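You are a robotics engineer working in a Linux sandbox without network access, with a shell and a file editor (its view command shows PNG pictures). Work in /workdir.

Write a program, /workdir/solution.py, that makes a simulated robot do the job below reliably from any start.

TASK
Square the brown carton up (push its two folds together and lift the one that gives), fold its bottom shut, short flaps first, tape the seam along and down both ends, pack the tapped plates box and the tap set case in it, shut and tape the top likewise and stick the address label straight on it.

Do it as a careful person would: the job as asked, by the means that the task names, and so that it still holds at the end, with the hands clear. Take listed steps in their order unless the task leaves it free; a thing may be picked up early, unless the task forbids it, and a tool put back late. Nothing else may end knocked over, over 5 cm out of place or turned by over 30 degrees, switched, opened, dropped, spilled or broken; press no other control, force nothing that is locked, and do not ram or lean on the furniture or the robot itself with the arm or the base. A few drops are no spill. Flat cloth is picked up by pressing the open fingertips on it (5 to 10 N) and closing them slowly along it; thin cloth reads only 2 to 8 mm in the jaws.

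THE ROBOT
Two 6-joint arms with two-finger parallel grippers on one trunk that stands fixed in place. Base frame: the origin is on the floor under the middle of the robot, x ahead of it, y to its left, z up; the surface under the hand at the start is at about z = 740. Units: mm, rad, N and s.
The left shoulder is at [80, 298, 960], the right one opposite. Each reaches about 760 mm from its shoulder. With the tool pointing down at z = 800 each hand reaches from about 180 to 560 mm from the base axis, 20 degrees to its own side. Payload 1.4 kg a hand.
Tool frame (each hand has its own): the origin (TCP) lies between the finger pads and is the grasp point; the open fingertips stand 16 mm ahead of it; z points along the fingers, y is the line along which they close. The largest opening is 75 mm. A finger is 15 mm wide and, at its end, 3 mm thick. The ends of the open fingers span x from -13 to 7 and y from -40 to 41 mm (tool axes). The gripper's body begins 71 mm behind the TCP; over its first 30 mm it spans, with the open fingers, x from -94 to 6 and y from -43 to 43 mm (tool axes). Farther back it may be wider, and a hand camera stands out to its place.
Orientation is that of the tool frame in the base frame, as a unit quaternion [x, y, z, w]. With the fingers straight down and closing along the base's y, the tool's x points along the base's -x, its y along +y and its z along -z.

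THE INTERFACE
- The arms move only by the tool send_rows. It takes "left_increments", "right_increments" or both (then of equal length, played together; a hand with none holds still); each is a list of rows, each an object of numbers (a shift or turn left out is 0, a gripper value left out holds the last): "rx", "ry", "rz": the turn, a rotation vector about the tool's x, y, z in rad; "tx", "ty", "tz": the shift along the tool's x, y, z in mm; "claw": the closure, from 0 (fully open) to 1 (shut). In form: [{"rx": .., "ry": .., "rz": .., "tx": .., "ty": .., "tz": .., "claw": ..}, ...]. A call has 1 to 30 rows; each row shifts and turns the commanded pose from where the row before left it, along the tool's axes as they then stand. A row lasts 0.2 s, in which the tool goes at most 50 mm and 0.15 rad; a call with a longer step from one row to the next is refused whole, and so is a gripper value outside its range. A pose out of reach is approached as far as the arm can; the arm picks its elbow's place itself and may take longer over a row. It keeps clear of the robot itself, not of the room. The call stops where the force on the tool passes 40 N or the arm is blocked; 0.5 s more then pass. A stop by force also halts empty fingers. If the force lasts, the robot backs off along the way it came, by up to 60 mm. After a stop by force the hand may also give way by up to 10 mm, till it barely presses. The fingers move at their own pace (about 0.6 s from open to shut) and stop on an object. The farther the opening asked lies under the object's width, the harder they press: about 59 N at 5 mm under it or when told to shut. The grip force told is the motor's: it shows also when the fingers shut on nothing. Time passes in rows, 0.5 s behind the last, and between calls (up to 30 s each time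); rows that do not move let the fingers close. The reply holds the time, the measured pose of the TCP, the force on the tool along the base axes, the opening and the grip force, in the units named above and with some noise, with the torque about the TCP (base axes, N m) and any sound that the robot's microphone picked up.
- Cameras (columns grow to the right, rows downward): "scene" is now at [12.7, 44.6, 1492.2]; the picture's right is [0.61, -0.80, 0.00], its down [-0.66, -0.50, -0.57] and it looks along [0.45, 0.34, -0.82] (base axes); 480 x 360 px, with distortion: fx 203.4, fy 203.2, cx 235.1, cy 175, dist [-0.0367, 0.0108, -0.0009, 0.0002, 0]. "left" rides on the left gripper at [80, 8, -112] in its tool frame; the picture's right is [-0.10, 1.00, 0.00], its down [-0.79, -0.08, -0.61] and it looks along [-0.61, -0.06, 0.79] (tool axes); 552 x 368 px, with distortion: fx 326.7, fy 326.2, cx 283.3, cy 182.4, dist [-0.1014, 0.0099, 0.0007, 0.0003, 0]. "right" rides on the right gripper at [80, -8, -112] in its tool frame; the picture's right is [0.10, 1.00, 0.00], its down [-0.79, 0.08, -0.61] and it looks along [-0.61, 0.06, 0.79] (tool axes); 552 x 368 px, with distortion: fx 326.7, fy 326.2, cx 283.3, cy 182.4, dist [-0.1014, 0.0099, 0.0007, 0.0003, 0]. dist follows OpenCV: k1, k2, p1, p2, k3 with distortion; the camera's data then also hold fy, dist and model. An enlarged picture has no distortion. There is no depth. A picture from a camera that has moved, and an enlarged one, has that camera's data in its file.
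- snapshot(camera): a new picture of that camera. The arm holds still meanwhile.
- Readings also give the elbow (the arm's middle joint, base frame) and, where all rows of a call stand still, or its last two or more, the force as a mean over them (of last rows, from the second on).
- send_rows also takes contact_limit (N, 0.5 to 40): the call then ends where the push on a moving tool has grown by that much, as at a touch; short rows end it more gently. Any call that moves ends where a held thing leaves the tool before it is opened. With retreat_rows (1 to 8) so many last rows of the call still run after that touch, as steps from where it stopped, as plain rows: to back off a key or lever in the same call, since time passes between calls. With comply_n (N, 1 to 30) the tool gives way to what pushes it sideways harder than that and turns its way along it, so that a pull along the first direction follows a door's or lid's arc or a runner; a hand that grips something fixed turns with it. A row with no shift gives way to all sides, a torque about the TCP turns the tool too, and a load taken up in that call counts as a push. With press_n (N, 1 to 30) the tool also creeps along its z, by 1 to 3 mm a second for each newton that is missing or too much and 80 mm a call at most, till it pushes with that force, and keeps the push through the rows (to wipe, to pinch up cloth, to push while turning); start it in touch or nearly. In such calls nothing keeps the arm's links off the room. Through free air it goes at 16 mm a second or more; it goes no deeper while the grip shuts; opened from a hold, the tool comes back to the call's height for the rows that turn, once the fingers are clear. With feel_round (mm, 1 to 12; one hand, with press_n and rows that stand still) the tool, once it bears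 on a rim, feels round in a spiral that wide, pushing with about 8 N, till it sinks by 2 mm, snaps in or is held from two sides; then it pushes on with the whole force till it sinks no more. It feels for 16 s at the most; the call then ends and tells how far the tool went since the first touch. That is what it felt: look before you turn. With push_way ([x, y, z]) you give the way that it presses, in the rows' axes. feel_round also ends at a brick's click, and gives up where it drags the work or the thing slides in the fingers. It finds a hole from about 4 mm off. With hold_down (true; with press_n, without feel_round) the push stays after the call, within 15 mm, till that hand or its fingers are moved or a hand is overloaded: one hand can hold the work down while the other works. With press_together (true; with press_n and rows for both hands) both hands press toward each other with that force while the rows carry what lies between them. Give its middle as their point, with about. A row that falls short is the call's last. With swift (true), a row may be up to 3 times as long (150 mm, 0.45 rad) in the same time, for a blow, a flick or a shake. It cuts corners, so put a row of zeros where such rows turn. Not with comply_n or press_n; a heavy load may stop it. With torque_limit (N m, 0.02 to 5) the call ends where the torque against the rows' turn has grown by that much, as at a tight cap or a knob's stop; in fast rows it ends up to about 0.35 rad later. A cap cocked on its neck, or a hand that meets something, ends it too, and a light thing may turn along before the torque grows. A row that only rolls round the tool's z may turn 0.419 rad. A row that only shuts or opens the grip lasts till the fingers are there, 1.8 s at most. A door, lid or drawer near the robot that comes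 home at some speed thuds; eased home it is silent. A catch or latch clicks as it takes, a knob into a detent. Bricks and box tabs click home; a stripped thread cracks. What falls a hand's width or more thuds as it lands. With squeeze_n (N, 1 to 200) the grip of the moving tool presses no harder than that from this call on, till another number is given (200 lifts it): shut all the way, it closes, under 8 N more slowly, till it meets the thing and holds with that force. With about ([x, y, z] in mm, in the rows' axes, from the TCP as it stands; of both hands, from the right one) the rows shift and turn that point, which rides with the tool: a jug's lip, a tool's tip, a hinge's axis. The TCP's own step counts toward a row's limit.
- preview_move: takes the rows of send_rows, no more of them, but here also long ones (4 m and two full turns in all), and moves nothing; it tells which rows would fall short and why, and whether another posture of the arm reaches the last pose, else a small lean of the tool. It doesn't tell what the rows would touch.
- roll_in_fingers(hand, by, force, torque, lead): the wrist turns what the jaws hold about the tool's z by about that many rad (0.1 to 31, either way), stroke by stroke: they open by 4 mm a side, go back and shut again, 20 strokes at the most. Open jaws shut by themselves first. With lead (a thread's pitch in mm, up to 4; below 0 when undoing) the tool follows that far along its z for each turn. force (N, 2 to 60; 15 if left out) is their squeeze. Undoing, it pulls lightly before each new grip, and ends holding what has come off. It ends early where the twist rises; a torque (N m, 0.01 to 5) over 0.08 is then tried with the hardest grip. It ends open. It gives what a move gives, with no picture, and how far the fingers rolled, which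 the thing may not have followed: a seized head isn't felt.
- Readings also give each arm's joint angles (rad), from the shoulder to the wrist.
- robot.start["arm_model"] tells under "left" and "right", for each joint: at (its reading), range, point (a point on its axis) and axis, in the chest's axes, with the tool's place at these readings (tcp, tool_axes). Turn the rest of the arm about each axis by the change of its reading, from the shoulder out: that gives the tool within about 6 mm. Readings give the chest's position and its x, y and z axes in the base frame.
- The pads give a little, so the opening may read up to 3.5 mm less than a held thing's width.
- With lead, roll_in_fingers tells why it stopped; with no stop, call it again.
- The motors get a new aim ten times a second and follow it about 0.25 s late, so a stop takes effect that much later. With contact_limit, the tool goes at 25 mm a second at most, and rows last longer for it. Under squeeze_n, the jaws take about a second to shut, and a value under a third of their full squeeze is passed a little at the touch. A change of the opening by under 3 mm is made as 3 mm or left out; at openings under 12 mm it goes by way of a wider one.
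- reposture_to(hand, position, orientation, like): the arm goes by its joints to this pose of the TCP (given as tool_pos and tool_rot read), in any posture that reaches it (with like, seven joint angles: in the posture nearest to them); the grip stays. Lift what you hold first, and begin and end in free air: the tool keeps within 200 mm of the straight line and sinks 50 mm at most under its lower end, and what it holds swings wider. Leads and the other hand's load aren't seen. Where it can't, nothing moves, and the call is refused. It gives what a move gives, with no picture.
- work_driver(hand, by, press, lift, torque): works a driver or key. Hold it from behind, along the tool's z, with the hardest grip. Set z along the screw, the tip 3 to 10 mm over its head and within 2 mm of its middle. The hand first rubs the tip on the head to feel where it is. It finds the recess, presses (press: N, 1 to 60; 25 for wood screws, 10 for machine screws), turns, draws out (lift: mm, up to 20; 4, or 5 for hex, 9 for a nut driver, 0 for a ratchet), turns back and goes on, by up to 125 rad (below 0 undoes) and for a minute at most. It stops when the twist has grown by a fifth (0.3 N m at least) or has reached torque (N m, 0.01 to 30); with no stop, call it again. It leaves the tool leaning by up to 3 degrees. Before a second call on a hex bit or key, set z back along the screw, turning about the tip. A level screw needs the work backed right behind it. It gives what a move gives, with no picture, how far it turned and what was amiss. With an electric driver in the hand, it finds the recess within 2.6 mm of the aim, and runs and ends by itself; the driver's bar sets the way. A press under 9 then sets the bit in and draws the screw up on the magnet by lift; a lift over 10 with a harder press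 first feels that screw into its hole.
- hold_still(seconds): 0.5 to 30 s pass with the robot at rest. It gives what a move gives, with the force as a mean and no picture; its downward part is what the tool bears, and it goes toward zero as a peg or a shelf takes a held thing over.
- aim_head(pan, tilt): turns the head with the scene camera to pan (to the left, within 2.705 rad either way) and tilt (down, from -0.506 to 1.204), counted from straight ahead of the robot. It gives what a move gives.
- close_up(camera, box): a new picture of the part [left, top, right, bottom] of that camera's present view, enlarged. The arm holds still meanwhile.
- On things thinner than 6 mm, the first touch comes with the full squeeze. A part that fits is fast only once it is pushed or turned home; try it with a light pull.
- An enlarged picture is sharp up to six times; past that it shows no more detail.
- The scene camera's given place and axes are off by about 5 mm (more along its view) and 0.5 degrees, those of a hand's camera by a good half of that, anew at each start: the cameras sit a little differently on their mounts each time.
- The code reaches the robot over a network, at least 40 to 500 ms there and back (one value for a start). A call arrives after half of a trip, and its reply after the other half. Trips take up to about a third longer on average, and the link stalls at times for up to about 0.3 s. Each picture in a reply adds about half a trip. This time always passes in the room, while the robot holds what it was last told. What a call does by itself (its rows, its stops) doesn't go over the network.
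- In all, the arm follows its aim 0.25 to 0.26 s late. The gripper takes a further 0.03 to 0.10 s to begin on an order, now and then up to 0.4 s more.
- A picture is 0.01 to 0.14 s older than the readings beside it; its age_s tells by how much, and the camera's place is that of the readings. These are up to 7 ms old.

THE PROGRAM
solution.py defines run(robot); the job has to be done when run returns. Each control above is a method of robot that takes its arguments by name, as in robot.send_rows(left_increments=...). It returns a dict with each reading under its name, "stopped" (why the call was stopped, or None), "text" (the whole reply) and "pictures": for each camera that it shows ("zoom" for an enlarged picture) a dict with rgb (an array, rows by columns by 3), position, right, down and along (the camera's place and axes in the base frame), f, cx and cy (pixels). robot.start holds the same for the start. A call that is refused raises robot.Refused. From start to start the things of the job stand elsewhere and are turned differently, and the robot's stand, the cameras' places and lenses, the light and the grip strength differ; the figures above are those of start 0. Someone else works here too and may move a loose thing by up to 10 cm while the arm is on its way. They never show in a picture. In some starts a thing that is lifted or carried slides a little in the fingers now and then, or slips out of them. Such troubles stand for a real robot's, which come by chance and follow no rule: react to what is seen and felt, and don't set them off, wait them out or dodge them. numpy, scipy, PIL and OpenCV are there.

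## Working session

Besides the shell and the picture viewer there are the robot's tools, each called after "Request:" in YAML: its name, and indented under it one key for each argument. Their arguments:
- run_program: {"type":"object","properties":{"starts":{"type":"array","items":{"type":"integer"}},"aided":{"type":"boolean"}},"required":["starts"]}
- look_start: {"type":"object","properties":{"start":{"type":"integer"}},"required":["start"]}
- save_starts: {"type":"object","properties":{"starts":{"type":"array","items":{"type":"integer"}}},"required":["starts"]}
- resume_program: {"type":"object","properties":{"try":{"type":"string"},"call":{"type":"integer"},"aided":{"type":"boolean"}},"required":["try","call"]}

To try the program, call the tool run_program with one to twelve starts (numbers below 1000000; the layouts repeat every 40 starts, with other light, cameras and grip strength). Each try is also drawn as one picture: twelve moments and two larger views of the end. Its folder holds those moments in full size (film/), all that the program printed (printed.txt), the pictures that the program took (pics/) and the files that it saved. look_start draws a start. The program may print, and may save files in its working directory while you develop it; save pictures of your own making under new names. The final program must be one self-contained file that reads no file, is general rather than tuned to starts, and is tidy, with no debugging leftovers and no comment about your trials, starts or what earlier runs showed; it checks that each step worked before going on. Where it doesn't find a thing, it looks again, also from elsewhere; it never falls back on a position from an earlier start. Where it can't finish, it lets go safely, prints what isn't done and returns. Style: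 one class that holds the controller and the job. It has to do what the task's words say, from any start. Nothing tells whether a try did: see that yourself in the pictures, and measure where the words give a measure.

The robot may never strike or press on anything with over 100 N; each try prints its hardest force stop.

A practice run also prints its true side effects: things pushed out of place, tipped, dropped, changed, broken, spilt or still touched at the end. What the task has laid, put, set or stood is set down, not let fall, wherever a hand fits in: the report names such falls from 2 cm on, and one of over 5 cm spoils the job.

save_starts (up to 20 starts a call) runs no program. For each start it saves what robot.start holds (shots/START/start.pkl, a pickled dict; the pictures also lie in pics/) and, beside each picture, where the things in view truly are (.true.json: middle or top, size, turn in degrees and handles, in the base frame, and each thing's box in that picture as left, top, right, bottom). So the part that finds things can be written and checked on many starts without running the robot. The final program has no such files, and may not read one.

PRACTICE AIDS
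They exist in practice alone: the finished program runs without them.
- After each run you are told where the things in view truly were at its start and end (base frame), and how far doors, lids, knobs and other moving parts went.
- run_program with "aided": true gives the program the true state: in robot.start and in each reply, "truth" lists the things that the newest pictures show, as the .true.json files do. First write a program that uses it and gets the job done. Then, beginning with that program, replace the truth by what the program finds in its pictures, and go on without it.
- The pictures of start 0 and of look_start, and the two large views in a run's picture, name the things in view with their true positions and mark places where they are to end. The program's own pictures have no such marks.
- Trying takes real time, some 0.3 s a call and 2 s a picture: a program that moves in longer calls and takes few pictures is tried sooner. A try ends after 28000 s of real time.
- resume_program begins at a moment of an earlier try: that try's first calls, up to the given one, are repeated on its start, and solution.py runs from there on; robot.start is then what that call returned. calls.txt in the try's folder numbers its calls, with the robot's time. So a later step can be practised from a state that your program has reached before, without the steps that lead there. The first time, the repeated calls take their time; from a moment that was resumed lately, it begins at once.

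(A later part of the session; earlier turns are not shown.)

```bash
cd /workdir && ls && cat src/base.py && cat src/ctl.py && cat mk
```

```text
__pycache__
exp
mk
pics
runs
shots
solution.py
src
start0
tools
view
import numpy as np
import cv2
from scipy.spatial.transform import Rotation

L, R = 'left', 'right'
TABLE = 740.0
UP = np.array([0.0, 0.0, 1.0])
J_LOW = np.array([-2.58, -1.535, 0.035, -1.535, -1.535, -2.059])
J_HIGH = np.array([2.58, 2.059, 3.054, 1.535, 1.535, 2.059])
FORE, FORE_BEND = np.hypot(245.0, 60.0), np.arctan2(60.0, 245.0)


def vec(*a):
    return np.array(a, float)


def unit(v):
    return np.asarray(v, float) / np.linalg.norm(v)


def turn(axis, deg):
    return Rotation.from_rotvec(unit(axis) * np.radians(deg)).as_matrix()


def rx(deg):
    c, s = np.cos(np.radians(deg)), np.sin(np.radians(deg))
    return np.array([[1, 0, 0], [0, c, -s], [0, s, c]])


def ry(deg):
    c, s = np.cos(np.radians(deg)), np.sin(np.radians(deg))
    return np.array([[c, 0, s], [0, 1, 0], [-s, 0, c]])


def rz(deg):
    c, s = np.cos(np.radians(deg)), np.sin(np.radians(deg))
    return np.array([[c, -s, 0], [s, c, 0], [0, 0, 1]])


def pose(p=(0, 0, 0), rot=None):
    T = np.eye(4)
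    T[:3, 3] = p
    if rot is not None:
        T[:3, :3] = rot
    return T


def inv(T):
    return pose(-T[:3, :3].T @ T[:3, 3], T[:3, :3].T)


def at(T, p):
    return np.asarray(p, float) @ T[:3, :3].T + T[:3, 3]


def shifted(T, d):
    return pose(T[:3, 3] + d, T[:3, :3])


def rotvec(M):
    return Rotation.from_matrix(M).as_rotvec()


def between(A, B, s):
    w = rotvec(A[:3, :3].T @ B[:3, :3])
    return pose(A[:3, 3] + s * (B[:3, 3] - A[:3, 3]), A[:3, :3] @ Rotation.from_rotvec(w * s).as_matrix())


def axes(z, x):
    """Tool orientation with the fingers along z and the camera's side toward x."""
    z = unit(z)
    x = unit(x - np.dot(x, z) * z)
    return np.column_stack([x, np.cross(z, x), z])


DOWN = axes((0, 0, -1), vec(-1, 0, 0))


def arm_points(hand, q):
    """Shoulder, elbow, wrist pitch joint, wrist yaw joint and tool pose for yaw, 3 pitches, yaw, roll."""
    d = np.degrees(q)
    M = rz(d[0])
    shoulder = vec(60, 300 if hand == L else -300, 960) + 20 * M[:, 0]
    M = M @ ry(d[1])
    elbow = shoulder + 264 * M[:, 2]
    M = M @ ry(d[2] - 90)
    pitch = elbow + M @ vec(245, 0, 60)
    M = M @ ry(d[3])
    yaw = pitch + 74 * M[:, 0]
    M = M @ rz(d[4]) @ rx(d[5])
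    return shoulder, elbow, pitch, yaw, pose(yaw + M @ vec(166.3, 0, -44), M @ ry(90))


def fk(hand, q):
    return arm_points(hand, q)[4]


def ik(hand, T):
    """Joint angles for a tool pose and the least distance to a joint's end (negative: out of reach)."""
    w = T[:3, 3] - 166.3 * T[:3, 2] - 44 * T[:3, 0] - vec(60, 300 if hand == L else -300, 960)
    q0 = np.arctan2(w[1], w[0])
    M = rz(-np.degrees(q0)) @ T[:3, :3] @ ry(-90)
    q4 = np.arcsin(np.clip(M[1, 0], -1, 1))
    slope = np.arctan2(-M[2, 0], M[0, 0])
    q5 = np.arctan2(-M[1, 2], M[1, 1])
    r, z = np.hypot(w[0], w[1]) - 20 - 74 * np.cos(slope), w[2] + 74 * np.sin(slope)
    c = (r * r + z * z - 264 ** 2 - FORE ** 2) / (2 * 264 * FORE)
    bend = np.arccos(np.clip(c, -1, 1))
    q1 = np.arctan2(r, z) - np.arctan2(FORE * np.sin(bend), 264 + FORE * np.cos(bend))
    q2 = bend + FORE_BEND
    q = vec(q0, q1, q2, slope - q1 - q2 + np.pi / 2, q4, q5)
    return q, min(np.min(q - J_LOW), np.min(J_HIGH - q), bend - 0.15 - max(c - 1, 0))


def project(pic, X):
    d = np.asarray(X, float) - pic['position']
    depth = d @ pic['along']
    x, y = d @ pic['right'] / depth, d @ pic['down'] / depth
    if 'dist' in pic:
        k1, k2, p1, p2, k3 = pic['dist']
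        r2 = x * x + y * y
        k = 1 + r2 * (k1 + r2 * (k2 + r2 * k3))
        x, y = x * k + 2 * p1 * x * y + p2 * (r2 + 2 * x * x), y * k + p1 * (r2 + 2 * y * y) + 2 * p2 * x * y
    return np.stack([pic['cx'] + pic['f'] * x, pic['cy'] + pic.get('fy', pic['f']) * y], -1)


def rays(pic, uv):
    uv = np.asarray(uv, float)
    xy = (uv - (pic['cx'], pic['cy'])) / (pic['f'], pic.get('fy', pic['f']))
    if 'dist' in pic:
        xy = cv2.undistortPoints(xy.reshape(-1, 1, 2), np.eye(3), np.asarray(pic['dist'], float)).reshape(xy.shape)
    return xy[..., :1] * pic['right'] + xy[..., 1:] * pic['down'] + pic['along']


def on_level(pic, uv, z):
    d = rays(pic, uv)
    return pic['position'] + d * ((z - pic['position'][2]) / d[..., 2:])


STIFFNESS = np.array([250.0, 250.0, 250.0, 14.0, 13.0, 9.0]) * 1000


def joint_torques(hand, q, point, force):
    """Joint torques (N mm) with which the arm puts a force on the world at a point."""
    shoulder, elbow, pitch, yaw, T = arm_points(hand, q)
    side = vec(-np.sin(q[0]), np.cos(q[0]), 0)
    joints = [(vec(60, 300 if hand == L else -300, 960), UP), (shoulder, side), (elbow, side), (pitch, side),
              (yaw, np.cross(unit(yaw - pitch), side)), (yaw, T[:3, 2])]
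    return np.array([axis @ np.cross(point - origin, force) for origin, axis in joints])


TIP = vec(0, 0, 15)


def eased(hand, T):
    """The pose leant outward about the fingertips as far as the arm needs to reach it in comfort."""
    p = at(T, TIP)
    side = np.cross(p - vec(60, 300 if hand == L else -300, 960), UP)
    for lean in range(60):
        rot = turn(side, lean) @ T[:3, :3]
        leant = pose(p - rot @ TIP, rot)
        q = ik(hand, leant)[0]
        if q[2] > 0.7 and q[3] < 1.47:
            break
    return leant
import json, pickle
np.set_printoptions(precision=1, suppress=True, linewidth=200)


class Stop(Exception):
    pass


def tip(p, rot, t=(0, 0, 15)):
    return pose(vec(*p) - rot @ vec(*t), rot)


class Ctl:
    def __init__(self, robot):
        self.robot = robot
        self.now = robot.start
        self.cmd = {h: np.array(RESUME[h]) if RESUME else self.tool(h) for h in (L, R)}
        self.n = 0
        self.T = {}
        self.log = []
        self.took(robot.start, 0)

    def took(self, reply, k=1):
        self.now = {**self.now, **reply}
        self.n += k
        for t in reply.get('truth') or []:
            self.T[t['name'].replace('brown carton ', '')] = dict(t, n=self.n)
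        self.log.append(dict({k: v for k, v in reply.items() if k != 'pictures'}, n=self.n, cmd={h: self.cmd[h].copy() for h in self.cmd}))
        return reply

    def tool(self, h):
        return pose(self.now[h + '_tool_pos'], Rotation.from_quat(self.now[h + '_tool_rot']).as_matrix())

    def force(self, h):
        return np.array(self.now[h + '_wrist_force'])

    def play(self, paths, claws=None, **opt):
        n = max(len(p) for p in paths.values())
        paths = {h: list(p) + [p[-1]] * (n - len(p)) for h, p in paths.items()}
        for i in range(0, n, 30):
            args = {}
            for h, p in paths.items():
                rows = []
                for T in p[i:i + 30]:
                    D = inv(self.cmd[h]) @ T
                    row = dict(zip(('rx', 'ry', 'rz', 'tx', 'ty', 'tz'), map(float, np.r_[rotvec(D[:3, :3]), D[:3, 3]])))
                    if claws and h in claws:
                        row['claw'] = float(np.clip(1 - claws[h] / 75, 0, 1))
                    rows.append(row)
                    self.cmd[h] = T
                args[h + '_increments'] = rows
            r = self.took(self.robot.send_rows(**args, **opt))
            extra = [l for l in r['text'].split('\n') if not l.startswith(('time_s', 'left_', 'right_', 'chest', 'head', 'stop')) and 'joints allow' not in l]
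            if extra or r['stopped']:
                print('  #%d' % self.n, (r['stopped'] or '')[:110], [e[:200] for e in extra])
            if r['stopped'] or 'out of reach' in r['text']:
                for h in paths:
                    self.cmd[h] = self.tool(h)
                if 'contact_limit' not in opt and not getattr(self, 'tolerant', False):
                    raise Stop()
                return False
        return True

    def move(self, left=None, right=None, v=200, w=0.7, claws=None, **opt):
        goals = {h: (g if isinstance(g, list) else [g]) for h, g in ((L, left), (R, right)) if g is not None}
        m = max(map(len, goals.values()))
        paths = {h: [self.cmd[h]] for h in goals}
        for k in range(m):
            legs = {h: (paths[h][-1], g[min(k, len(g) - 1)]) for h, g in goals.items()}
            n = 1
            for A, B in legs.values():
                D = inv(A) @ B
                n = max(n, int(np.ceil(max(np.linalg.norm(D[:3, 3]) / (0.2 * v), np.linalg.norm(rotvec(D[:3, :3])) / (0.2 * w)))))
            for h, (A, B) in legs.items():
                paths[h] += [between(A, B, (i + 1) / n) for i in range(n)]
        for h, p in paths.items():
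            worst = min(p, key=lambda T: ik(h, T)[1])
            if ik(h, worst)[1] < 0:
                print('  UNREACH', h, worst[:3, 3], np.degrees(ik(h, worst)[0]))
        return self.play({h: p[1:] for h, p in paths.items()}, claws, **opt)

    def swing(self, left=None, right=None, claws=None):
        goals = {h: g for h, g in ((L, left), (R, right)) if g is not None}
        q = {h: (ik(h, self.cmd[h])[0], ik(h, g)[0] if g.ndim == 2 else g) for h, g in goals.items()}
        n = 1
        while True:
            paths = {h: [self.cmd[h]] + [fk(h, a + (b - a) * (i + 1) / n) for i in range(n)] for h, (a, b) in q.items()}
            steps = [inv(A) @ B for p in paths.values() for A, B in zip(p, p[1:])]
            over = max(max(np.linalg.norm(D[:3, 3]) / 48, np.linalg.norm(rotvec(D[:3, :3])) / 0.145) for D in steps)
            if over <= 1 or n > 200:
                return self.play({h: p[1:] for h, p in paths.items()}, claws)
            n = max(n + 1, int(n * over))

    def grip(self, h, opening, **opt):
        return self.play({h: [self.cmd[h]]}, {h: opening}, **opt)

    def wait(self, s):
        self.took(self.robot.hold_still(seconds=s))

    def head(self, pan, tilt):
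        self.took(self.robot.aim_head(pan=pan, tilt=tilt))
        self.view = None

    def snap(self, cam='scene'):
        p = self.took(self.robot.snapshot(camera=cam))['pictures'][cam]
        if cam == 'scene':
            self.view = p
        return p

    def zoom(self, X, half=60):
        if getattr(self, 'view', None) is None:
            self.snap()
        u, v = project(self.view, X)
        u, v = np.clip(u, half, 480 - half), np.clip(v, half * .75, 360 - half * .75)
        return self.took(self.robot.close_up(camera='scene', box=[float(u - half), float(v - half * .75), float(u + half), float(v + half * .75)]))['pictures']['zoom']

    def say(self, tag, *hands):
        print('#%d %s' % (self.n, tag), *['%s p%s e%s F%s o%.1f' % (h[0], self.tool(h)[:3, 3], self.tool(h)[:3, 3] - self.cmd[h][:3, 3], self.force(h), self.now[h + '_opening']) for h in hands])

    def state(self):
        c = self.T.get('brown carton', {})
        print('   carton', c.get('centre'), c.get('yaw'), c.get('tilt'), ' '.join('%s%s%.0f' % (''.join(w[0] for w in k.split()[:2]), '=' if t['n'] == self.n else '~', t['now']) for k, t in sorted(self.T.items(), key=lambda kv: kv[0].split()[1:] + kv[0].split()[:1]) if 'now' in t))


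def run(robot):
    c = Ctl(robot)
    try:
        experiment(c)
    except Stop:
        c.say('STOPPED', L, R); c.state(); c.snap()
    finally:
        pickle.dump(c.log, open('log.pkl', 'wb'))
#!/bin/bash
# mk [-r RUN LOCALCALL] files...   (LOCALCALL -1 = end); prints the call number to resume from
cd /workdir
echo "RESUME = None" > /tmp/res.py
if [ "$1" = "-r" ]; then python3 - $2 $3 <<'PY'
exec(open('/workdir/tools/u.py').read())
n,k=int(sys.argv[1]),int(sys.argv[2]);lg=log(n);last=lg[-1]['n']
if k<0:k=last
e=[e for e in lg if e['n']==k][0]
tot=int(open(rundir(n)+'/calls.txt').read().strip().split('\n')[-1].split()[0])
cmd=e['cmd'] if not e['stopped'] else {h:tool(e,h) for h in (L,R)}
open('/tmp/res.py','w').write('RESUME = %r\n'%{h:c.tolist() for h,c in cmd.items()})
print('resume',os.path.basename(rundir(n)),tot-last+k)
PY
shift 3; fi
cat src/base.py /tmp/res.py src/ctl.py "$@" > solution.py; python3 -m py_compile solution.py
```

```bash
cd /workdir && cat exp/gun.py && ls exp runs
```

```text
def gun_grip(beta,u=35,flip=1):
    b=np.radians(beta)
    return pose((u-235,33,-3),axes((np.sin(b),0,-np.cos(b)),vec(-np.cos(b),0,-np.sin(b)))@rz(180*flip))
def gun_pose(p,a,d=vec(-1,0,0)):
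    a=np.radians(a);u=-(d*np.cos(a)+UP*np.sin(a));v=-d*np.sin(a)+UP*np.cos(a)
    return pose(p,np.column_stack([u,v,np.cross(u,v)]))
def loaded(h,T,*loads):
    q=ik(h,T)[0]
    return fk(h,q+sum(joint_torques(h,q,p,np.array(f,float)) for p,f in loads)/STIFFNESS)
def gun_cmd(G,grip,F=(0,0,0)):
    return loaded(R,G@grip,(at(G,(-120,48,0)),(0,0,4)),(G[:3,3],F))
def gun_true(c):
    g=c.T['red tape gun'];return pose(g['handles'][0],rz(g['yaw']))@pose((235,-33,0))
GRIP=gun_grip(15,42)
def take_gun(c):
    c.move(right=pose((300,-350,950),DOWN),claws={R:75})
    G=gun_true(c);g0=gun_grip(0,35,0)
    c.swing(right=shifted(G@g0,UP*70));c.move(right=G@g0,v=100);c.grip(R,0);c.say('grip',R)
    roll=at(G,(-104,57,0));G2=pose(roll,rz(-80))@pose((104,-57,0))
    c.move(right=[shifted(pose(roll,rz(a))@pose((104,-57,0)),UP*10)@g0 for a in np.linspace(c.T['red tape gun']['yaw'],-80,10)]+[G2@g0],v=100)
    c.grip(R,60);c.move(right=shifted(G2@g0,UP*70));G=gun_true(c);print(G[:3,3],G2[:3,3],np.degrees(ik(R,G@GRIP)[0]))
    c.swing(right=shifted(G@GRIP,UP*70));c.move(right=G@GRIP,v=100);c.grip(R,0);c.say('grip',R)
    c.move(right=gun_cmd(shifted(G,UP*150),GRIP));gun_say(c,GRIP,'lifted')
def gun_say(c,grip,tag):
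    G=c.tool(R)@inv(grip);g=c.T.get('red tape gun',{'n':-1})
    print('#%d %s roller'%(c.n,tag),G[:3,3],'F',c.force(R),'M',c.now['right_ft_torque'],'o',c.now['right_opening'],*(('dC',g['centre']-at(G,(93.4-235,50,0)),'dH',g['handles'][0]-at(G,(-235,33,0))) if g['n']==c.n else ()))
    return G
def wall_pose(p,n,e,g,cam):
    g=np.radians(g)
    return tip(p,axes(n*np.sin(g)+e*np.cos(g),cam*(n*np.cos(g)-e*np.sin(g))))
def carton_true(c):
    """frame with x along the length, z toward the bottom flaps"""
    print('   ',{k:c.T[k]['centre'] for k in ('brown carton','left wall','right wall','back wall') if k in c.T and c.T[k]['n']==c.n})
def flip(c,P0,P1,half,yaw=0,squeeze=5,s0=40,g=60):
    M=rz(yaw)
    def hands(P,s,gap,F=0):
        out={}
        for h in (L,R):
            n=M@vec(0,1 if h==R else -1,0);p=P-n*(half+gap)
            out[h]=loaded(h,wall_pose(p,n,M@ry(s if h==R else 70)@vec(1,0,0),g,-1),(p,n*F))
        return out
    c.swing(**hands(P0+UP*60,s0+20,40),claws={L:0,R:70});c.move(**hands(P0,s0,30));c.move(**hands(P0,s0,2),v=60);c.say('at',L,R);c.move(**hands(P0,s0,2,squeeze),v=30);c.say('squeezed',L,R);c.state()
    top=max(P0[2],P1[2])+28
    W=[hands(P0+UP*15,s0,2,squeeze)]+[hands(vec(*(P0+(P1-P0)*k)[:2],min(top,P0[2]+15+k*150)),s0+90*k,2,squeeze) for k in np.linspace(0.1,1,10)]
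    c.move(**{h:[w[h] for w in W] for h in (L,R)},v=100);c.say('turned',L,R);c.state();c.zoom(P1,90)
    c.move(**hands(P1,s0+90,2,squeeze),v=50);c.state();c.move(**hands(P1,s0+90,30),v=50);c.state();carton_true(c)
    c.move(**hands(P1+UP*40,s0+50,60))
def pinch(P,gap,F=0,g=50,yaw=0,half=102,lift=0):
    out={}
    for h in (L,R):
        n=rz(yaw)@vec(0,1 if h==R else -1,0);p=P-n*(half+gap)
        far=(yaw>0)==(h==R);a=yaw*0.2 if far else yaw*0.7;m=rz(a-yaw)@n
        T=tip(p,axes(m*np.sin(np.radians(g))-UP*np.cos(np.radians(g)),rz(a)@vec(-1,0,0)))
        out[h]=loaded(h,eased(h,T),(p,n*F+UP*lift))
    return out
def both(W): return {h:[w[h] for w in W] for h in (L,R)}
def cframe(c):
    """centre and yaw (0: length along y)"""
    W={k:np.array(c.T[k]['centre']) for k in ('brown carton','left wall','right wall','back wall')}
    stale=[k for k in W if c.T[k]['n']!=c.n]
    if stale: print('stale',stale)
    d=W['left wall']-W['right wall'];e=W['back wall']-W['brown carton']
    a=np.degrees(np.arctan2(-d[0],d[1]));a=(a+70)%180-70
    return (W['left wall']+W['right wall'])/2,a
def flaps(c,end='bottom'): print('     flaps',[c.T[k+' '+end+' flap']['now'] for k in ('left','right','front','back')],c.T['brown carton']['centre'],c.T['brown carton']['yaw'],c.T['brown carton']['tilt'])
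def carry(c,Q,Y,up=28):
    c.snap();P,y=cframe(c);P=P+UP*up;Q=vec(*Q,P[2])
    c.move(**pinch(P+UP*70,30,yaw=y),claws={L:0,R:0});c.move(**pinch(P,20,yaw=y));c.move(**pinch(P,2,4,yaw=y),v=50)
    c.move(**both([pinch(P+(Q-P)*k+UP*10,2,4,yaw=y+(Y-y)*k) for k in np.linspace(0,1,10)]+[pinch(Q,2,4,yaw=Y)]),v=80)
    c.move(**pinch(Q,25,yaw=Y),v=60);c.move(**pinch(Q+UP*110,25,yaw=Y,g=30))
def fold(c,C,h,half,M0,goal,rot,end='bottom',steps=(20,45,70)):
    """C: frame at hinge height, +x toward the flap to fold"""
    o=L if h==R else R
    def hands(a,gap=0):
        A=np.radians(a);r=np.interp(a,[45,90],[58,50]);n=C[:3,:3]@vec(-np.cos(A),0,-np.sin(A))
        p=at(C,(half-r*np.sin(A),0,r*np.cos(A)))-n*3
        F=n*M0*np.interp(a,[0,17,50,90],[0,1,0.95,0.55])/r
        b=at(C,(-half-3-gap,0,-16))
        return {h:loaded(h,eased(h,tip(p,rot[h](a))),(p,F)),o:loaded(o,eased(o,tip(b,rot[o](0))),(b,-F*(1,1,0)*(a<90)))}
    H=hands(-20,20)
    c.move(**{k:[eased(k,shifted(H[k],UP*(C[2,3]+95-at(H[k],TIP)[2]))),H[k]] for k in H},claws={L:0,R:0});c.move(**hands(0),v=60);a0=0
    for a in steps+(goal,):
        c.move(**both([hands(b) for b in np.linspace(a0,a,1+abs(a-a0)//5)[1:]]),v=100);c.say(str(a),h,o);flaps(c,end);a0=a
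    c.wait(8)
    c.move(**{h:[hands(b,20)[h] for b in range(goal,89,-15)]+[eased(h,shifted(hands(90)[h],UP*100))],o:[hands(90,20)[o],eased(o,shifted(hands(90,20)[o],UP*110))]},v=100);flaps(c,end)
SG={L:1,R:-1}
def shorts(c,goal,end='bottom'):
    for h in (L,R):
        c.snap();P,y=cframe(c)
        fold(c,pose(P+UP*42,rz(y+90*SG[h])),h,102,400,goal,{k:lambda a,k=k:rz(y)@axes((0.45,-SG[k]*np.interp(a,[0,60,120],[1.2,0.6,0.15]),-1),vec(-1,0,0)) for k in SG},end)
def longs(c,goal,end='bottom'):
    for h in (L,R):
        c.snap();P,y=cframe(c)
        fold(c,pose(P+UP*46,rz(y+(0 if h==L else 180))),h,72,600,goal,{k:lambda a,k=k:axes((0.2 if k==L else 0.6,-SG[k]*np.interp(a,[0,90],[1.2,0.6]),-1),vec(-1,0,0)) for k in SG},end)
def flap_pose(h,C,half,a,r,o,tilt,lean,F=0,off=0):
    """C +x toward this hand's flap. inner finger's outer tip on the flap at radius r; tilt outward; lean along the hinge (away from robot)"""
    A=np.radians(a);X=C[:3,0];Y=C[:3,1]*np.sign(C[:3,1]@vec(1,-SG[h]*0.5,0))
    n=-X*np.cos(A)-UP*np.sin(A)
    p=at(C,(half-r*np.sin(A),0,r*np.cos(A)))-n*2+Y*off
    z=-X*np.sin(np.radians(tilt))-UP*np.cos(np.radians(tilt))
    rot=axes(z*np.cos(np.radians(lean))+Y*np.sin(np.radians(lean)),-Y)
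    s=np.sign(rot[:,1]@-X)
    return loaded(h,tip(p,rot,(0,s*(o/2+2),15)),(p,n*F))
def hold_pose(h,C,half,z,lean,F=0,off=0):
    X=C[:3,0];Y=C[:3,1]*np.sign(C[:3,1]@vec(1,-SG[h]*0.5,0));p=at(C,(half,0,z))+Y*off
    return loaded(h,tip(p,axes(-UP*np.cos(np.radians(lean))+Y*np.sin(np.radians(lean)),-Y)),(p,-X*F))
CAP=vec(.02,.025,.025,.22,.22,.15)
def servo(c,goals,gain=1,**opt):
    out={}
    for h,g in goals.items():
        dq=np.clip(gain*(ik(h,c.cmd[h])[0]-ik(h,c.tool(h))[0]),-CAP,CAP)
        out[h]=[fk(h,ik(h,T)[0]+dq) for T in (g if isinstance(g,list) else [g])]
    return c.move(**out,**opt)
def fold2(c,h,C,half,goal,lean,hold,end='bottom'):
    o=L if h==R else R
    fp=lambda a:flap_pose(h,C,half,a,np.interp(a,[40,90],[55,45]),60,np.interp(a,[0,30,130],[0,25,0]),lean)
    a=5
    for k in range(16):
        servo(c,{h:fp(a),o:hold},v=100)
        s=np.sign(c.tool(h)[:3,1]@-C[:3,0])
        t=at(inv(C),at(c.tool(h),(0,s*32,15))-(at(c.tool(o),TIP)-at(hold,TIP))*(1,1,0))
        now=np.degrees(np.arctan2(half-t[0],t[2]))+2
        print('   %.0f/%.0f r%.0f true %s'%(a,now,np.hypot(half-t[0],t[2]),[round(c.T[k+' '+end+' flap']['now']) for k in ('left','right','front','back')]),end='')
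        if now>goal-4:break
        a=min(goal,max(a,now+22))
    print();return fp(goal)
exp:
e1.py
e10.py
e11.py
e12.py
e13.py
e14.py
e2.py
e3.py
e4.py
e5.py
e6.py
e7.py
e8.py
e9.py
gun.py

runs:
002_start0
003_start19
004_start19
005_start19
006_start19
007_start19
008_start19
009_start19
010_start19
011_start19
012_start19
013_start19
014_start19
015_start19
016_start19
017_start19
018_start19
019_start19
020_start19
021_start19
022_start19
023_start19
024_start19
025_start19
026_start19
027_start19
028_start19
029_start19
030_start19
```

```bash
cd /workdir && for f in e3 e4 e7 e10 e11 e12 e13 e14; do echo "## $f"; cat exp/$f.py; done; cat tools/u.py; cat tools/col.py
```

```text
## e3
def experiment(c):
    c.head(0,0.95);c.snap()
    k=c.T['brown carton']; C=pose(k['centre'][:2]+[740],rz(k['yaw']+90))
    RL=axes((0,-np.sin(0.9),-np.cos(0.9)),vec(-1,0,0))
    RR=axes((0,0.15,-1),vec(-1,0,0))
    def arc(th,r): return C@tip((-15,-100-r*np.cos(np.radians(th)),r*np.sin(np.radians(th))),RR)
    Lp=C@tip((-15,102,1),RL,(0,0,15))
    c.swing(left=shifted(Lp,vec(0,15,100)),right=shifted(arc(1,155),UP*100),claws={L:0,R:0})
    c.move(left=shifted(Lp,vec(0,15,0)),right=arc(1,155),v=100);c.say('down',L,R)
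    c.move(left=Lp,right=arc(1,142),v=30);c.say('in',L,R);c.state()
    c.move(right=arc(1,135),v=30);c.say('in',L,R);c.zoom(C[:3,3]+vec(0,-70,50),90);c.state()
    c.move(right=[arc(5,130),arc(10,127),arc(20,125)],v=50);c.say('20',L,R);c.state()
    th=20
    for goal in (45,70,90,105,115):
        c.move(right=[arc(t,125) for t in np.arange(th,goal+1,5)],v=100);c.say(str(goal),R);c.zoom(C[:3,3]+vec(0,-70,50),90);c.state()
        th=goal-40
        c.move(right=[arc(t,125) for t in np.arange(goal,th-1,-5)],v=100);c.state()
    c.wait(10);c.state()
## e4
def experiment(c):
    C=pose((412,-10,740))
    RR=axes((0,0.15,-1),vec(-1,0,0))
    def arc(th,r): return C@tip((-15,-100-r*np.cos(np.radians(th)),r*np.sin(np.radians(th))),RR)
    th=78
    for goal in (0,125,135):
        if goal:
            c.move(right=[arc(t,125) for t in np.arange(th,goal+1,5)],v=100);c.say(str(goal),R,L);c.zoom(C[:3,3]+vec(0,-70,50),90);c.state()
            c.wait(5)
            th=goal
        for t2 in (85,65,45):
            if t2<th:
                c.move(right=[arc(t,125) for t in np.arange(th,t2-1,-5)],v=100);c.say('back %d'%t2,R);c.state();th=t2
    c.wait(10);c.state()
## e7
def pinch(P,gap,F=0,g=50,yaw=0,half=102):
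    out={}
    for h in (L,R):
        n=rz(yaw)@vec(0,1 if h==R else -1,0);p=P-n*(half+gap)
        T=tip(p,axes(n*np.sin(np.radians(g))-UP*np.cos(np.radians(g)),rz(yaw)@vec(-1,0,0)))
        out[h]=loaded(h,T,(p,n*F))
    return out
def experiment(c):
    c.move(left=shifted(c.cmd[L],vec(0,20,100)),right=shifted(c.cmd[R],UP*50))
    P=vec(404-30,-14,812)
    c.swing(**pinch(P+UP*20,30),claws={L:0,R:0});c.move(**pinch(P,2),v=50);c.say('at',L,R)
    c.move(**pinch(P,2,4),v=50);c.say('sq',L,R);c.state()
    for k in range(1,8):
        c.move(**pinch(P+UP*16*k,2,4),v=50);c.say('up',L,R);c.state()
    c.zoom(P+UP*50,90)
    c.move(**pinch(P+UP*74,2,4),v=30);c.say('down',L,R);c.state()
    c.move(**pinch(P+UP*74,30),v=30);c.state();carton_true(c);c.zoom(P+UP*50,90)
## e10
def experiment(c):
    c.snap();P,y=cframe(c);C={h:pose(P+UP*42,rz(y+90*SG[h])) for h in SG}
    c.move(left=[hold_pose(L,C[L],160,90,24),hold_pose(L,C[L],102,90,24)],right=flap_pose(R,C[R],102,-25,55,0,35,24))
    c.move(left=[c.cmd[L]]*3+[hold_pose(L,C[L],102,25,24)],right=flap_pose(R,C[R],102,-20,55,60,35,24),claws={L:60,R:60});c.grip(L,0);c.say('held',L);c.state()
    a0=-20
    def fp(a): return flap_pose(R,C[R],102,a,np.interp(a,[40,90],[55,45]),np.interp(a,[110,160],[60,22]),np.interp(a,[40,130],[35,0]),24,np.interp(a,[0,15,50,90],[0,6,6,4]))
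    for a in (5,10,15,20,30,45,60,75,90,110,130,140,150,160):
        c.move(right=[fp(b) for b in np.linspace(a0,a,1+abs(a-a0)//5)[1:]],claws={R:np.interp(a,[110,160],[60,22])},v=100);a0=a
        o=c.now['right_opening'];t=at(inv(C[R])@c.tool(R),(0,o/2+2,15))-vec(102,0,0);F=-C[R][:3,:3].T@c.force(R)
        print(a,'flap',c.T['right bottom flap']['now'],c.T['left bottom flap']['now'],c.T['left wall']['now'],'tip',t,'F',F,'FL',c.force(L),o)
    c.zoom(P+UP*50,70);c.wait(8)
    c.move(right=[fp(b) for b in range(150,60,-10)],claws={R:60},v=60);c.state()
## e11
def experiment(c):
    c.snap();P,y=cframe(c);C={h:pose(P+UP*46,rz(y+(0 if h==L else 180))) for h in SG}
    H=fold2(c,R,C[R],72,90,0,c.tool(L))
    c.move(left=c.tool(L));c.grip(L,60)
    c.move(left=[hold_pose(L,C[L],72,95,35),hold_pose(L,C[L],125,95,35),flap_pose(L,C[L],72,-15,55,60,0,30)]);flaps(c)
    H2=fold2(c,L,C[L],72,90,30,H);flaps(c);c.say('',L,R)
    c.wait(8);c.zoom(P,70)
    c.move(**{h:[flap_pose(h,C[h],72,b,50,60,20,30*(h==L)) for b in range(85,20,-10)] for h in SG});flaps(c)
## e12
def experiment(c):
    c.snap();P,y=cframe(c);d=rz(y)@vec(0,1,0);top=P+UP*47.5
    c.move(**{h:eased(h,shifted(c.cmd[h],vec(0,SG[h]*60,40))) for h in SG})
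    take_gun(c)
    RL=axes(-d*0.5-UP*0.87,d)
    c.move(left=tip(top+d*50+UP*60,RL),claws={L:50})
    for z in (30,15,5,0): servo(c,{L:tip(top+d*50+UP*z,RL)},v=60);c.say('press',L);flaps(c)
    g=lambda s,z,a,F=(0,0,0):gun_cmd(gun_pose(top+d*s+UP*z,a,d),GRIP,F)
    for a in (90,100,110,120): print(a,np.degrees(ik(R,g(-150,-50,a))[0]),np.degrees(ik(R,g(-116,12,a))[0]))
    c.swing(right=g(-190,30,105));c.move(right=g(-135,-55,105));gun_say(c,GRIP,'ready');c.zoom(top,90)
## e13
def experiment(c):
    c.snap();P,y=cframe(c);d=rz(y)@vec(0,1,0);top=P+UP*47.5;e=rz(y)@vec(1,0,0)
    g=lambda s,z,a,F=(0,0,0):gun_cmd(gun_pose(top+d*s+UP*z+vec(-4,-4,6)+e*4,a,d),GRIP,F)
    def look(tag,z=1):
        G=c.tool(R)@inv(GRIP);q=G[:3,3]-top-vec(-4,-4,6);F=c.force(R);print('#%d'%c.n,tag,'s %.1f e %.1f z %.1f Fd %.1f Fz %.1f'%(q@d,q@e,q[2],F@d,F[2]),c.now['right_ft_torque'],end='');flaps(c)
        if z:c.zoom(G[:3,3]-d*30,55)
    c.move(right=[g(-116,-5,105,d*3),g(-116,28,100),g(-90,28,95)],v=50);look('over',0)
    c.move(right=g(-90,12,95,-UP*6),v=30);look('down')
    c.move(right=g(-65,12,95,-UP*6),v=30);look('top',0)
    c.move(right=g(-40,12,95,-UP*6),v=30);look('top')
    c.move(left=[shifted(c.tool(L),UP*30),shifted(c.tool(L),vec(-30,200,60))],v=100);look('L off')
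    for s,a in ((0,90),(40,80),(80,70),(98,65)):
        c.move(right=g(s,12,a,-UP*6),v=30);look('top',s in(40,98))
## e14
def experiment(c):
    c.snap();P,y=vec(408.5,-16.5,856),50.2;d=rz(y)@vec(0,1,0);top=P+UP*47.5;e=rz(y)@vec(1,0,0)
    g=lambda s,z,a,F=(0,0,0):gun_cmd(gun_pose(top+d*s+UP*z+vec(-4,-4,6)+e*4,a,d),GRIP,F)
    def look(tag,z=0):
        G=c.tool(R)@inv(GRIP);q=G[:3,3]-top-vec(-4,-4,6);F=c.force(R);print('#%d'%c.n,tag,'s %.1f e %.1f z %.1f a %.1f Fd %.1f Fz %.1f'%(q@d,q@e,q[2],np.degrees(np.arctan2(-G[2,0],-G[:3,0]@d)),F@d,F[2]),c.now['right_ft_torque'],c.T['brown carton']['centre'])
        if z:c.snap(L)
    RL=axes((-0.1,-0.85,-0.5),vec(-1,0,0.4));p=top+d*10+e*55
    c.move(left=[tip(p+vec(0,100,40),RL),tip(p+UP*20,RL)],claws={L:0});c.move(left=loaded(L,tip(p,RL),(p,-UP*8)),v=50);c.say('L',L)
    c.move(right=[g(98,25,65),g(130,25,65),g(130,-8,65)],v=50);look('over')
    c.move(right=g(116,-8,65,-d*2),v=30);look('wall',1)
    c.move(right=g(116,-30,65,-d*2),v=30);look('down')
    c.move(right=g(116,-55,65,-d*4),v=30);look('down',1)
    for a in (58,52,47,42):
        c.move(right=g(116,-55,a,-d*4),v=30);look('tilt')
    c.move(right=g(150,-55,55),v=30);look('off',1)
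    c.move(right=g(150,60,65),v=60);look('up',1)
    c.swing(right=gun_cmd(gun_pose(vec(400,-220,950),90,d),GRIP));c.zoom(top,60)
import sys,json,pickle,glob,os
exec(open('/workdir/src/base.py').read())
np.set_printoptions(precision=1,suppress=True,linewidth=200)
def rundir(n): return glob.glob('/workdir/runs/%03d_*'%n)[0]
def pic(f):
    p=json.load(open(f[:-4]+'.json'))
    for k in ('position','right','down','along','dist'):
        if k in p: p[k]=np.array(p[k],float)
    p['rgb']=cv2.imread(f)[:,:,::-1].copy(); return p
def rp(n,k): return pic(glob.glob(rundir(n)+'/pics/%03d_*.png'%k)[0])
def log(n): return pickle.load(open(glob.glob(rundir(n)+'/**/log.pkl',recursive=True)[0],'rb'))
def rect(p,o,a,b,ra,rb,s=4,grid=10):
    """rectify on plane o+u*a+v*b ; u to the right, v up"""
    U,V=np.meshgrid(np.arange(ra[0],ra[1],1/s),np.arange(rb[1],rb[0],-1/s))
    uv=project(p,np.array(o)+U[...,None]*np.array(a)+V[...,None]*np.array(b)).astype(np.float32)
    im=cv2.remap(p['rgb'][:,:,::-1],uv[...,0],uv[...,1],cv2.INTER_CUBIC)
    if grid:
        g=im.copy()
        for u in range(int(np.ceil(ra[0]/grid))*grid,int(ra[1]),grid): cv2.line(g,(int((u-ra[0])*s),0),(int((u-ra[0])*s),9999),(255,255,0),1)
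        for v in range(int(np.ceil(rb[0]/grid))*grid,int(rb[1]),grid): cv2.line(g,(0,int((rb[1]-v)*s)),(9999,int((rb[1]-v)*s)),(255,255,0),1)
        im=cv2.addWeighted(im,.75,g,.25,0)
        for u in range(int(np.ceil(ra[0]/grid/2))*grid*2,int(ra[1]),grid*2): cv2.putText(im,str(u),(int((u-ra[0])*s)+1,12),0,.4,(0,0,255),1)
        for v in range(int(np.ceil(rb[0]/grid/2))*grid*2,int(rb[1]),grid*2): cv2.putText(im,str(v),(0,int((rb[1]-v)*s)-1),0,.4,(0,0,255),1)
    return im
def tile(ims,cols,out='/workdir/view/a.png'):
    H=max(i.shape[0] for i in ims);W=max(i.shape[1] for i in ims)
    M=np.zeros((((len(ims)+cols-1)//cols)*H,cols*W,3),np.uint8)
    for k,i in enumerate(ims): M[k//cols*H:k//cols*H+i.shape[0],k%cols*W:k%cols*W+i.shape[1]]=i if i.ndim==3 else i[...,None]
    cv2.imwrite(out,M)
def tool(e,h): return pose(e[h+'_tool_pos'],Rotation.from_quat(e[h+'_tool_rot']).as_matrix())
import itertools
from scipy.spatial import cKDTree
def gripper_pts(o,h):
    P=[]
    for z in (15,8,0,-13,-28,-42,-55,-70):
        x0=np.interp(z,[-70,-55,-42,12,15],[-97,-97,-55,-6,-5]);t=np.interp(z,[-70,-57,-13,15],[30,30,7,1.5])
        for x in np.linspace(x0,7,2+int((7-x0)/18)):
            for s in (1,-1):
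                P+= [(x,s*o/2,z,0),(x,s*(o/2+t),z,0)]
    P+=[(x,y,z,0) for x in np.linspace(-97,7,6) for y in np.linspace(-48,48,5) for z in (-72,-98)]
    P+=[(-44,0,z,30) for z in (-115,-135,-155)]+[(-85,0,-108,14)]
    P+=[(x,0,-125,5) for x in range(-10,75,10)]+[(85,8 if h==L else -8,-124,18)]
    return np.array(P,float)
def hand_points(h,T,o):
    q,m=ik(h,T);sh,el,pi,ya,_=arm_points(h,q)
    G=gripper_pts(o,h);G[:,:3]=at(T,G[:,:3])
    side=vec(-np.sin(q[0]),np.cos(q[0]),0);n=np.cross(unit(ya-pi),side)
    A=[np.r_[ya+n*k,32] for k in (0,30,55)]+[np.r_[pi+side*k,33] for k in (-15,15)]+[np.r_[(pi+ya)/2+n*30,30]]
    A+=[np.r_[el+(pi-el)*k,36] for k in np.linspace(0,1,9)]+[np.r_[sh+(el-sh)*k,42] for k in np.linspace(0,1,8)]
    return np.vstack([G,A])
def carton_plates(C,up=(0,0,0,0),dn=(0,0,0,0)):
    """C: centre of walls, x along the length, z toward the 'up' flaps. angles: short+x, short-x, long+y, long-y"""
    B=[]
    for k,(a,d,w,hh) in enumerate(((0,100,140,42),(180,100,140,42),(90,70,200,46),(270,70,200,46))):
        W=C@pose(rot=rz(a))@pose((d,0,0));B.append((W,vec(2,w/2,hh)))
        B.append((W@pose((0,0,hh),ry(-up[k]))@pose((0,0,35)),vec(2,w/2-3,35)))
        B.append((W@pose((0,0,-hh),ry(dn[k]))@pose((0,0,-35)),vec(2,w/2-3,35)))
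    return B
def gun_boxes(G):
    return [(G@pose((-235,33,0)),vec(60,12,16)),(G@pose((-104,57,0)),vec(50,50,27)),(G,vec(12,12,27)),(G@pose((-40,30,0)),vec(25,25,27))]
def dbox(P,B):
    out=1e9
    for T,hs in B:
        d=abs(at(inv(T),P[:,:3]))-hs
        out=min(out,(np.linalg.norm(np.maximum(d,0),axis=1)+np.minimum(d.max(1),0)-P[:,3]).min())
    return out
def dpts(A,B): return (np.linalg.norm(A[:,None,:3]-B[None,:,:3],axis=2)-A[:,3:]-B[None,:,3]).min()
def dtable(P): return (P[:,2]-P[:,3]).min()-740
LEAFLET=[(pose((560,-70,740),ry(36))@pose((20,0,165)),vec(20,270,165))]
SLAB=[(pose((0,0,870)),vec(148,400,23))]
def draw(pts,boxes,sc=0.7):
    ims=[]
    for a,b,o in ((vec(0,-1,0),vec(1,0,0),(400,700)),(vec(0,-1,0),UP,(400,1300)),(vec(1,0,0),UP,(0,1300))):
        im=np.full((int(620*sc),int(800*sc),3),255,np.uint8)
        px=lambda p:(int((p@a+o[0])*sc),int((o[1]-p@b)*sc))
        for T,hs in boxes:
            Cn=list(itertools.product((-1,1),repeat=3))
            for i,j in itertools.combinations(Cn,2):
                if sum(x!=y for x,y in zip(i,j))==1: cv2.line(im,px(at(T,hs*i)),px(at(T,hs*j)),(40,110,170),1)
        for P,col in zip(pts,((200,0,0),(0,0,200))):
            for p in P: cv2.circle(im,px(p[:3]),max(1,int(p[3]*sc)),col,1)
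        ims.append(im)
    return np.hstack(ims)
```

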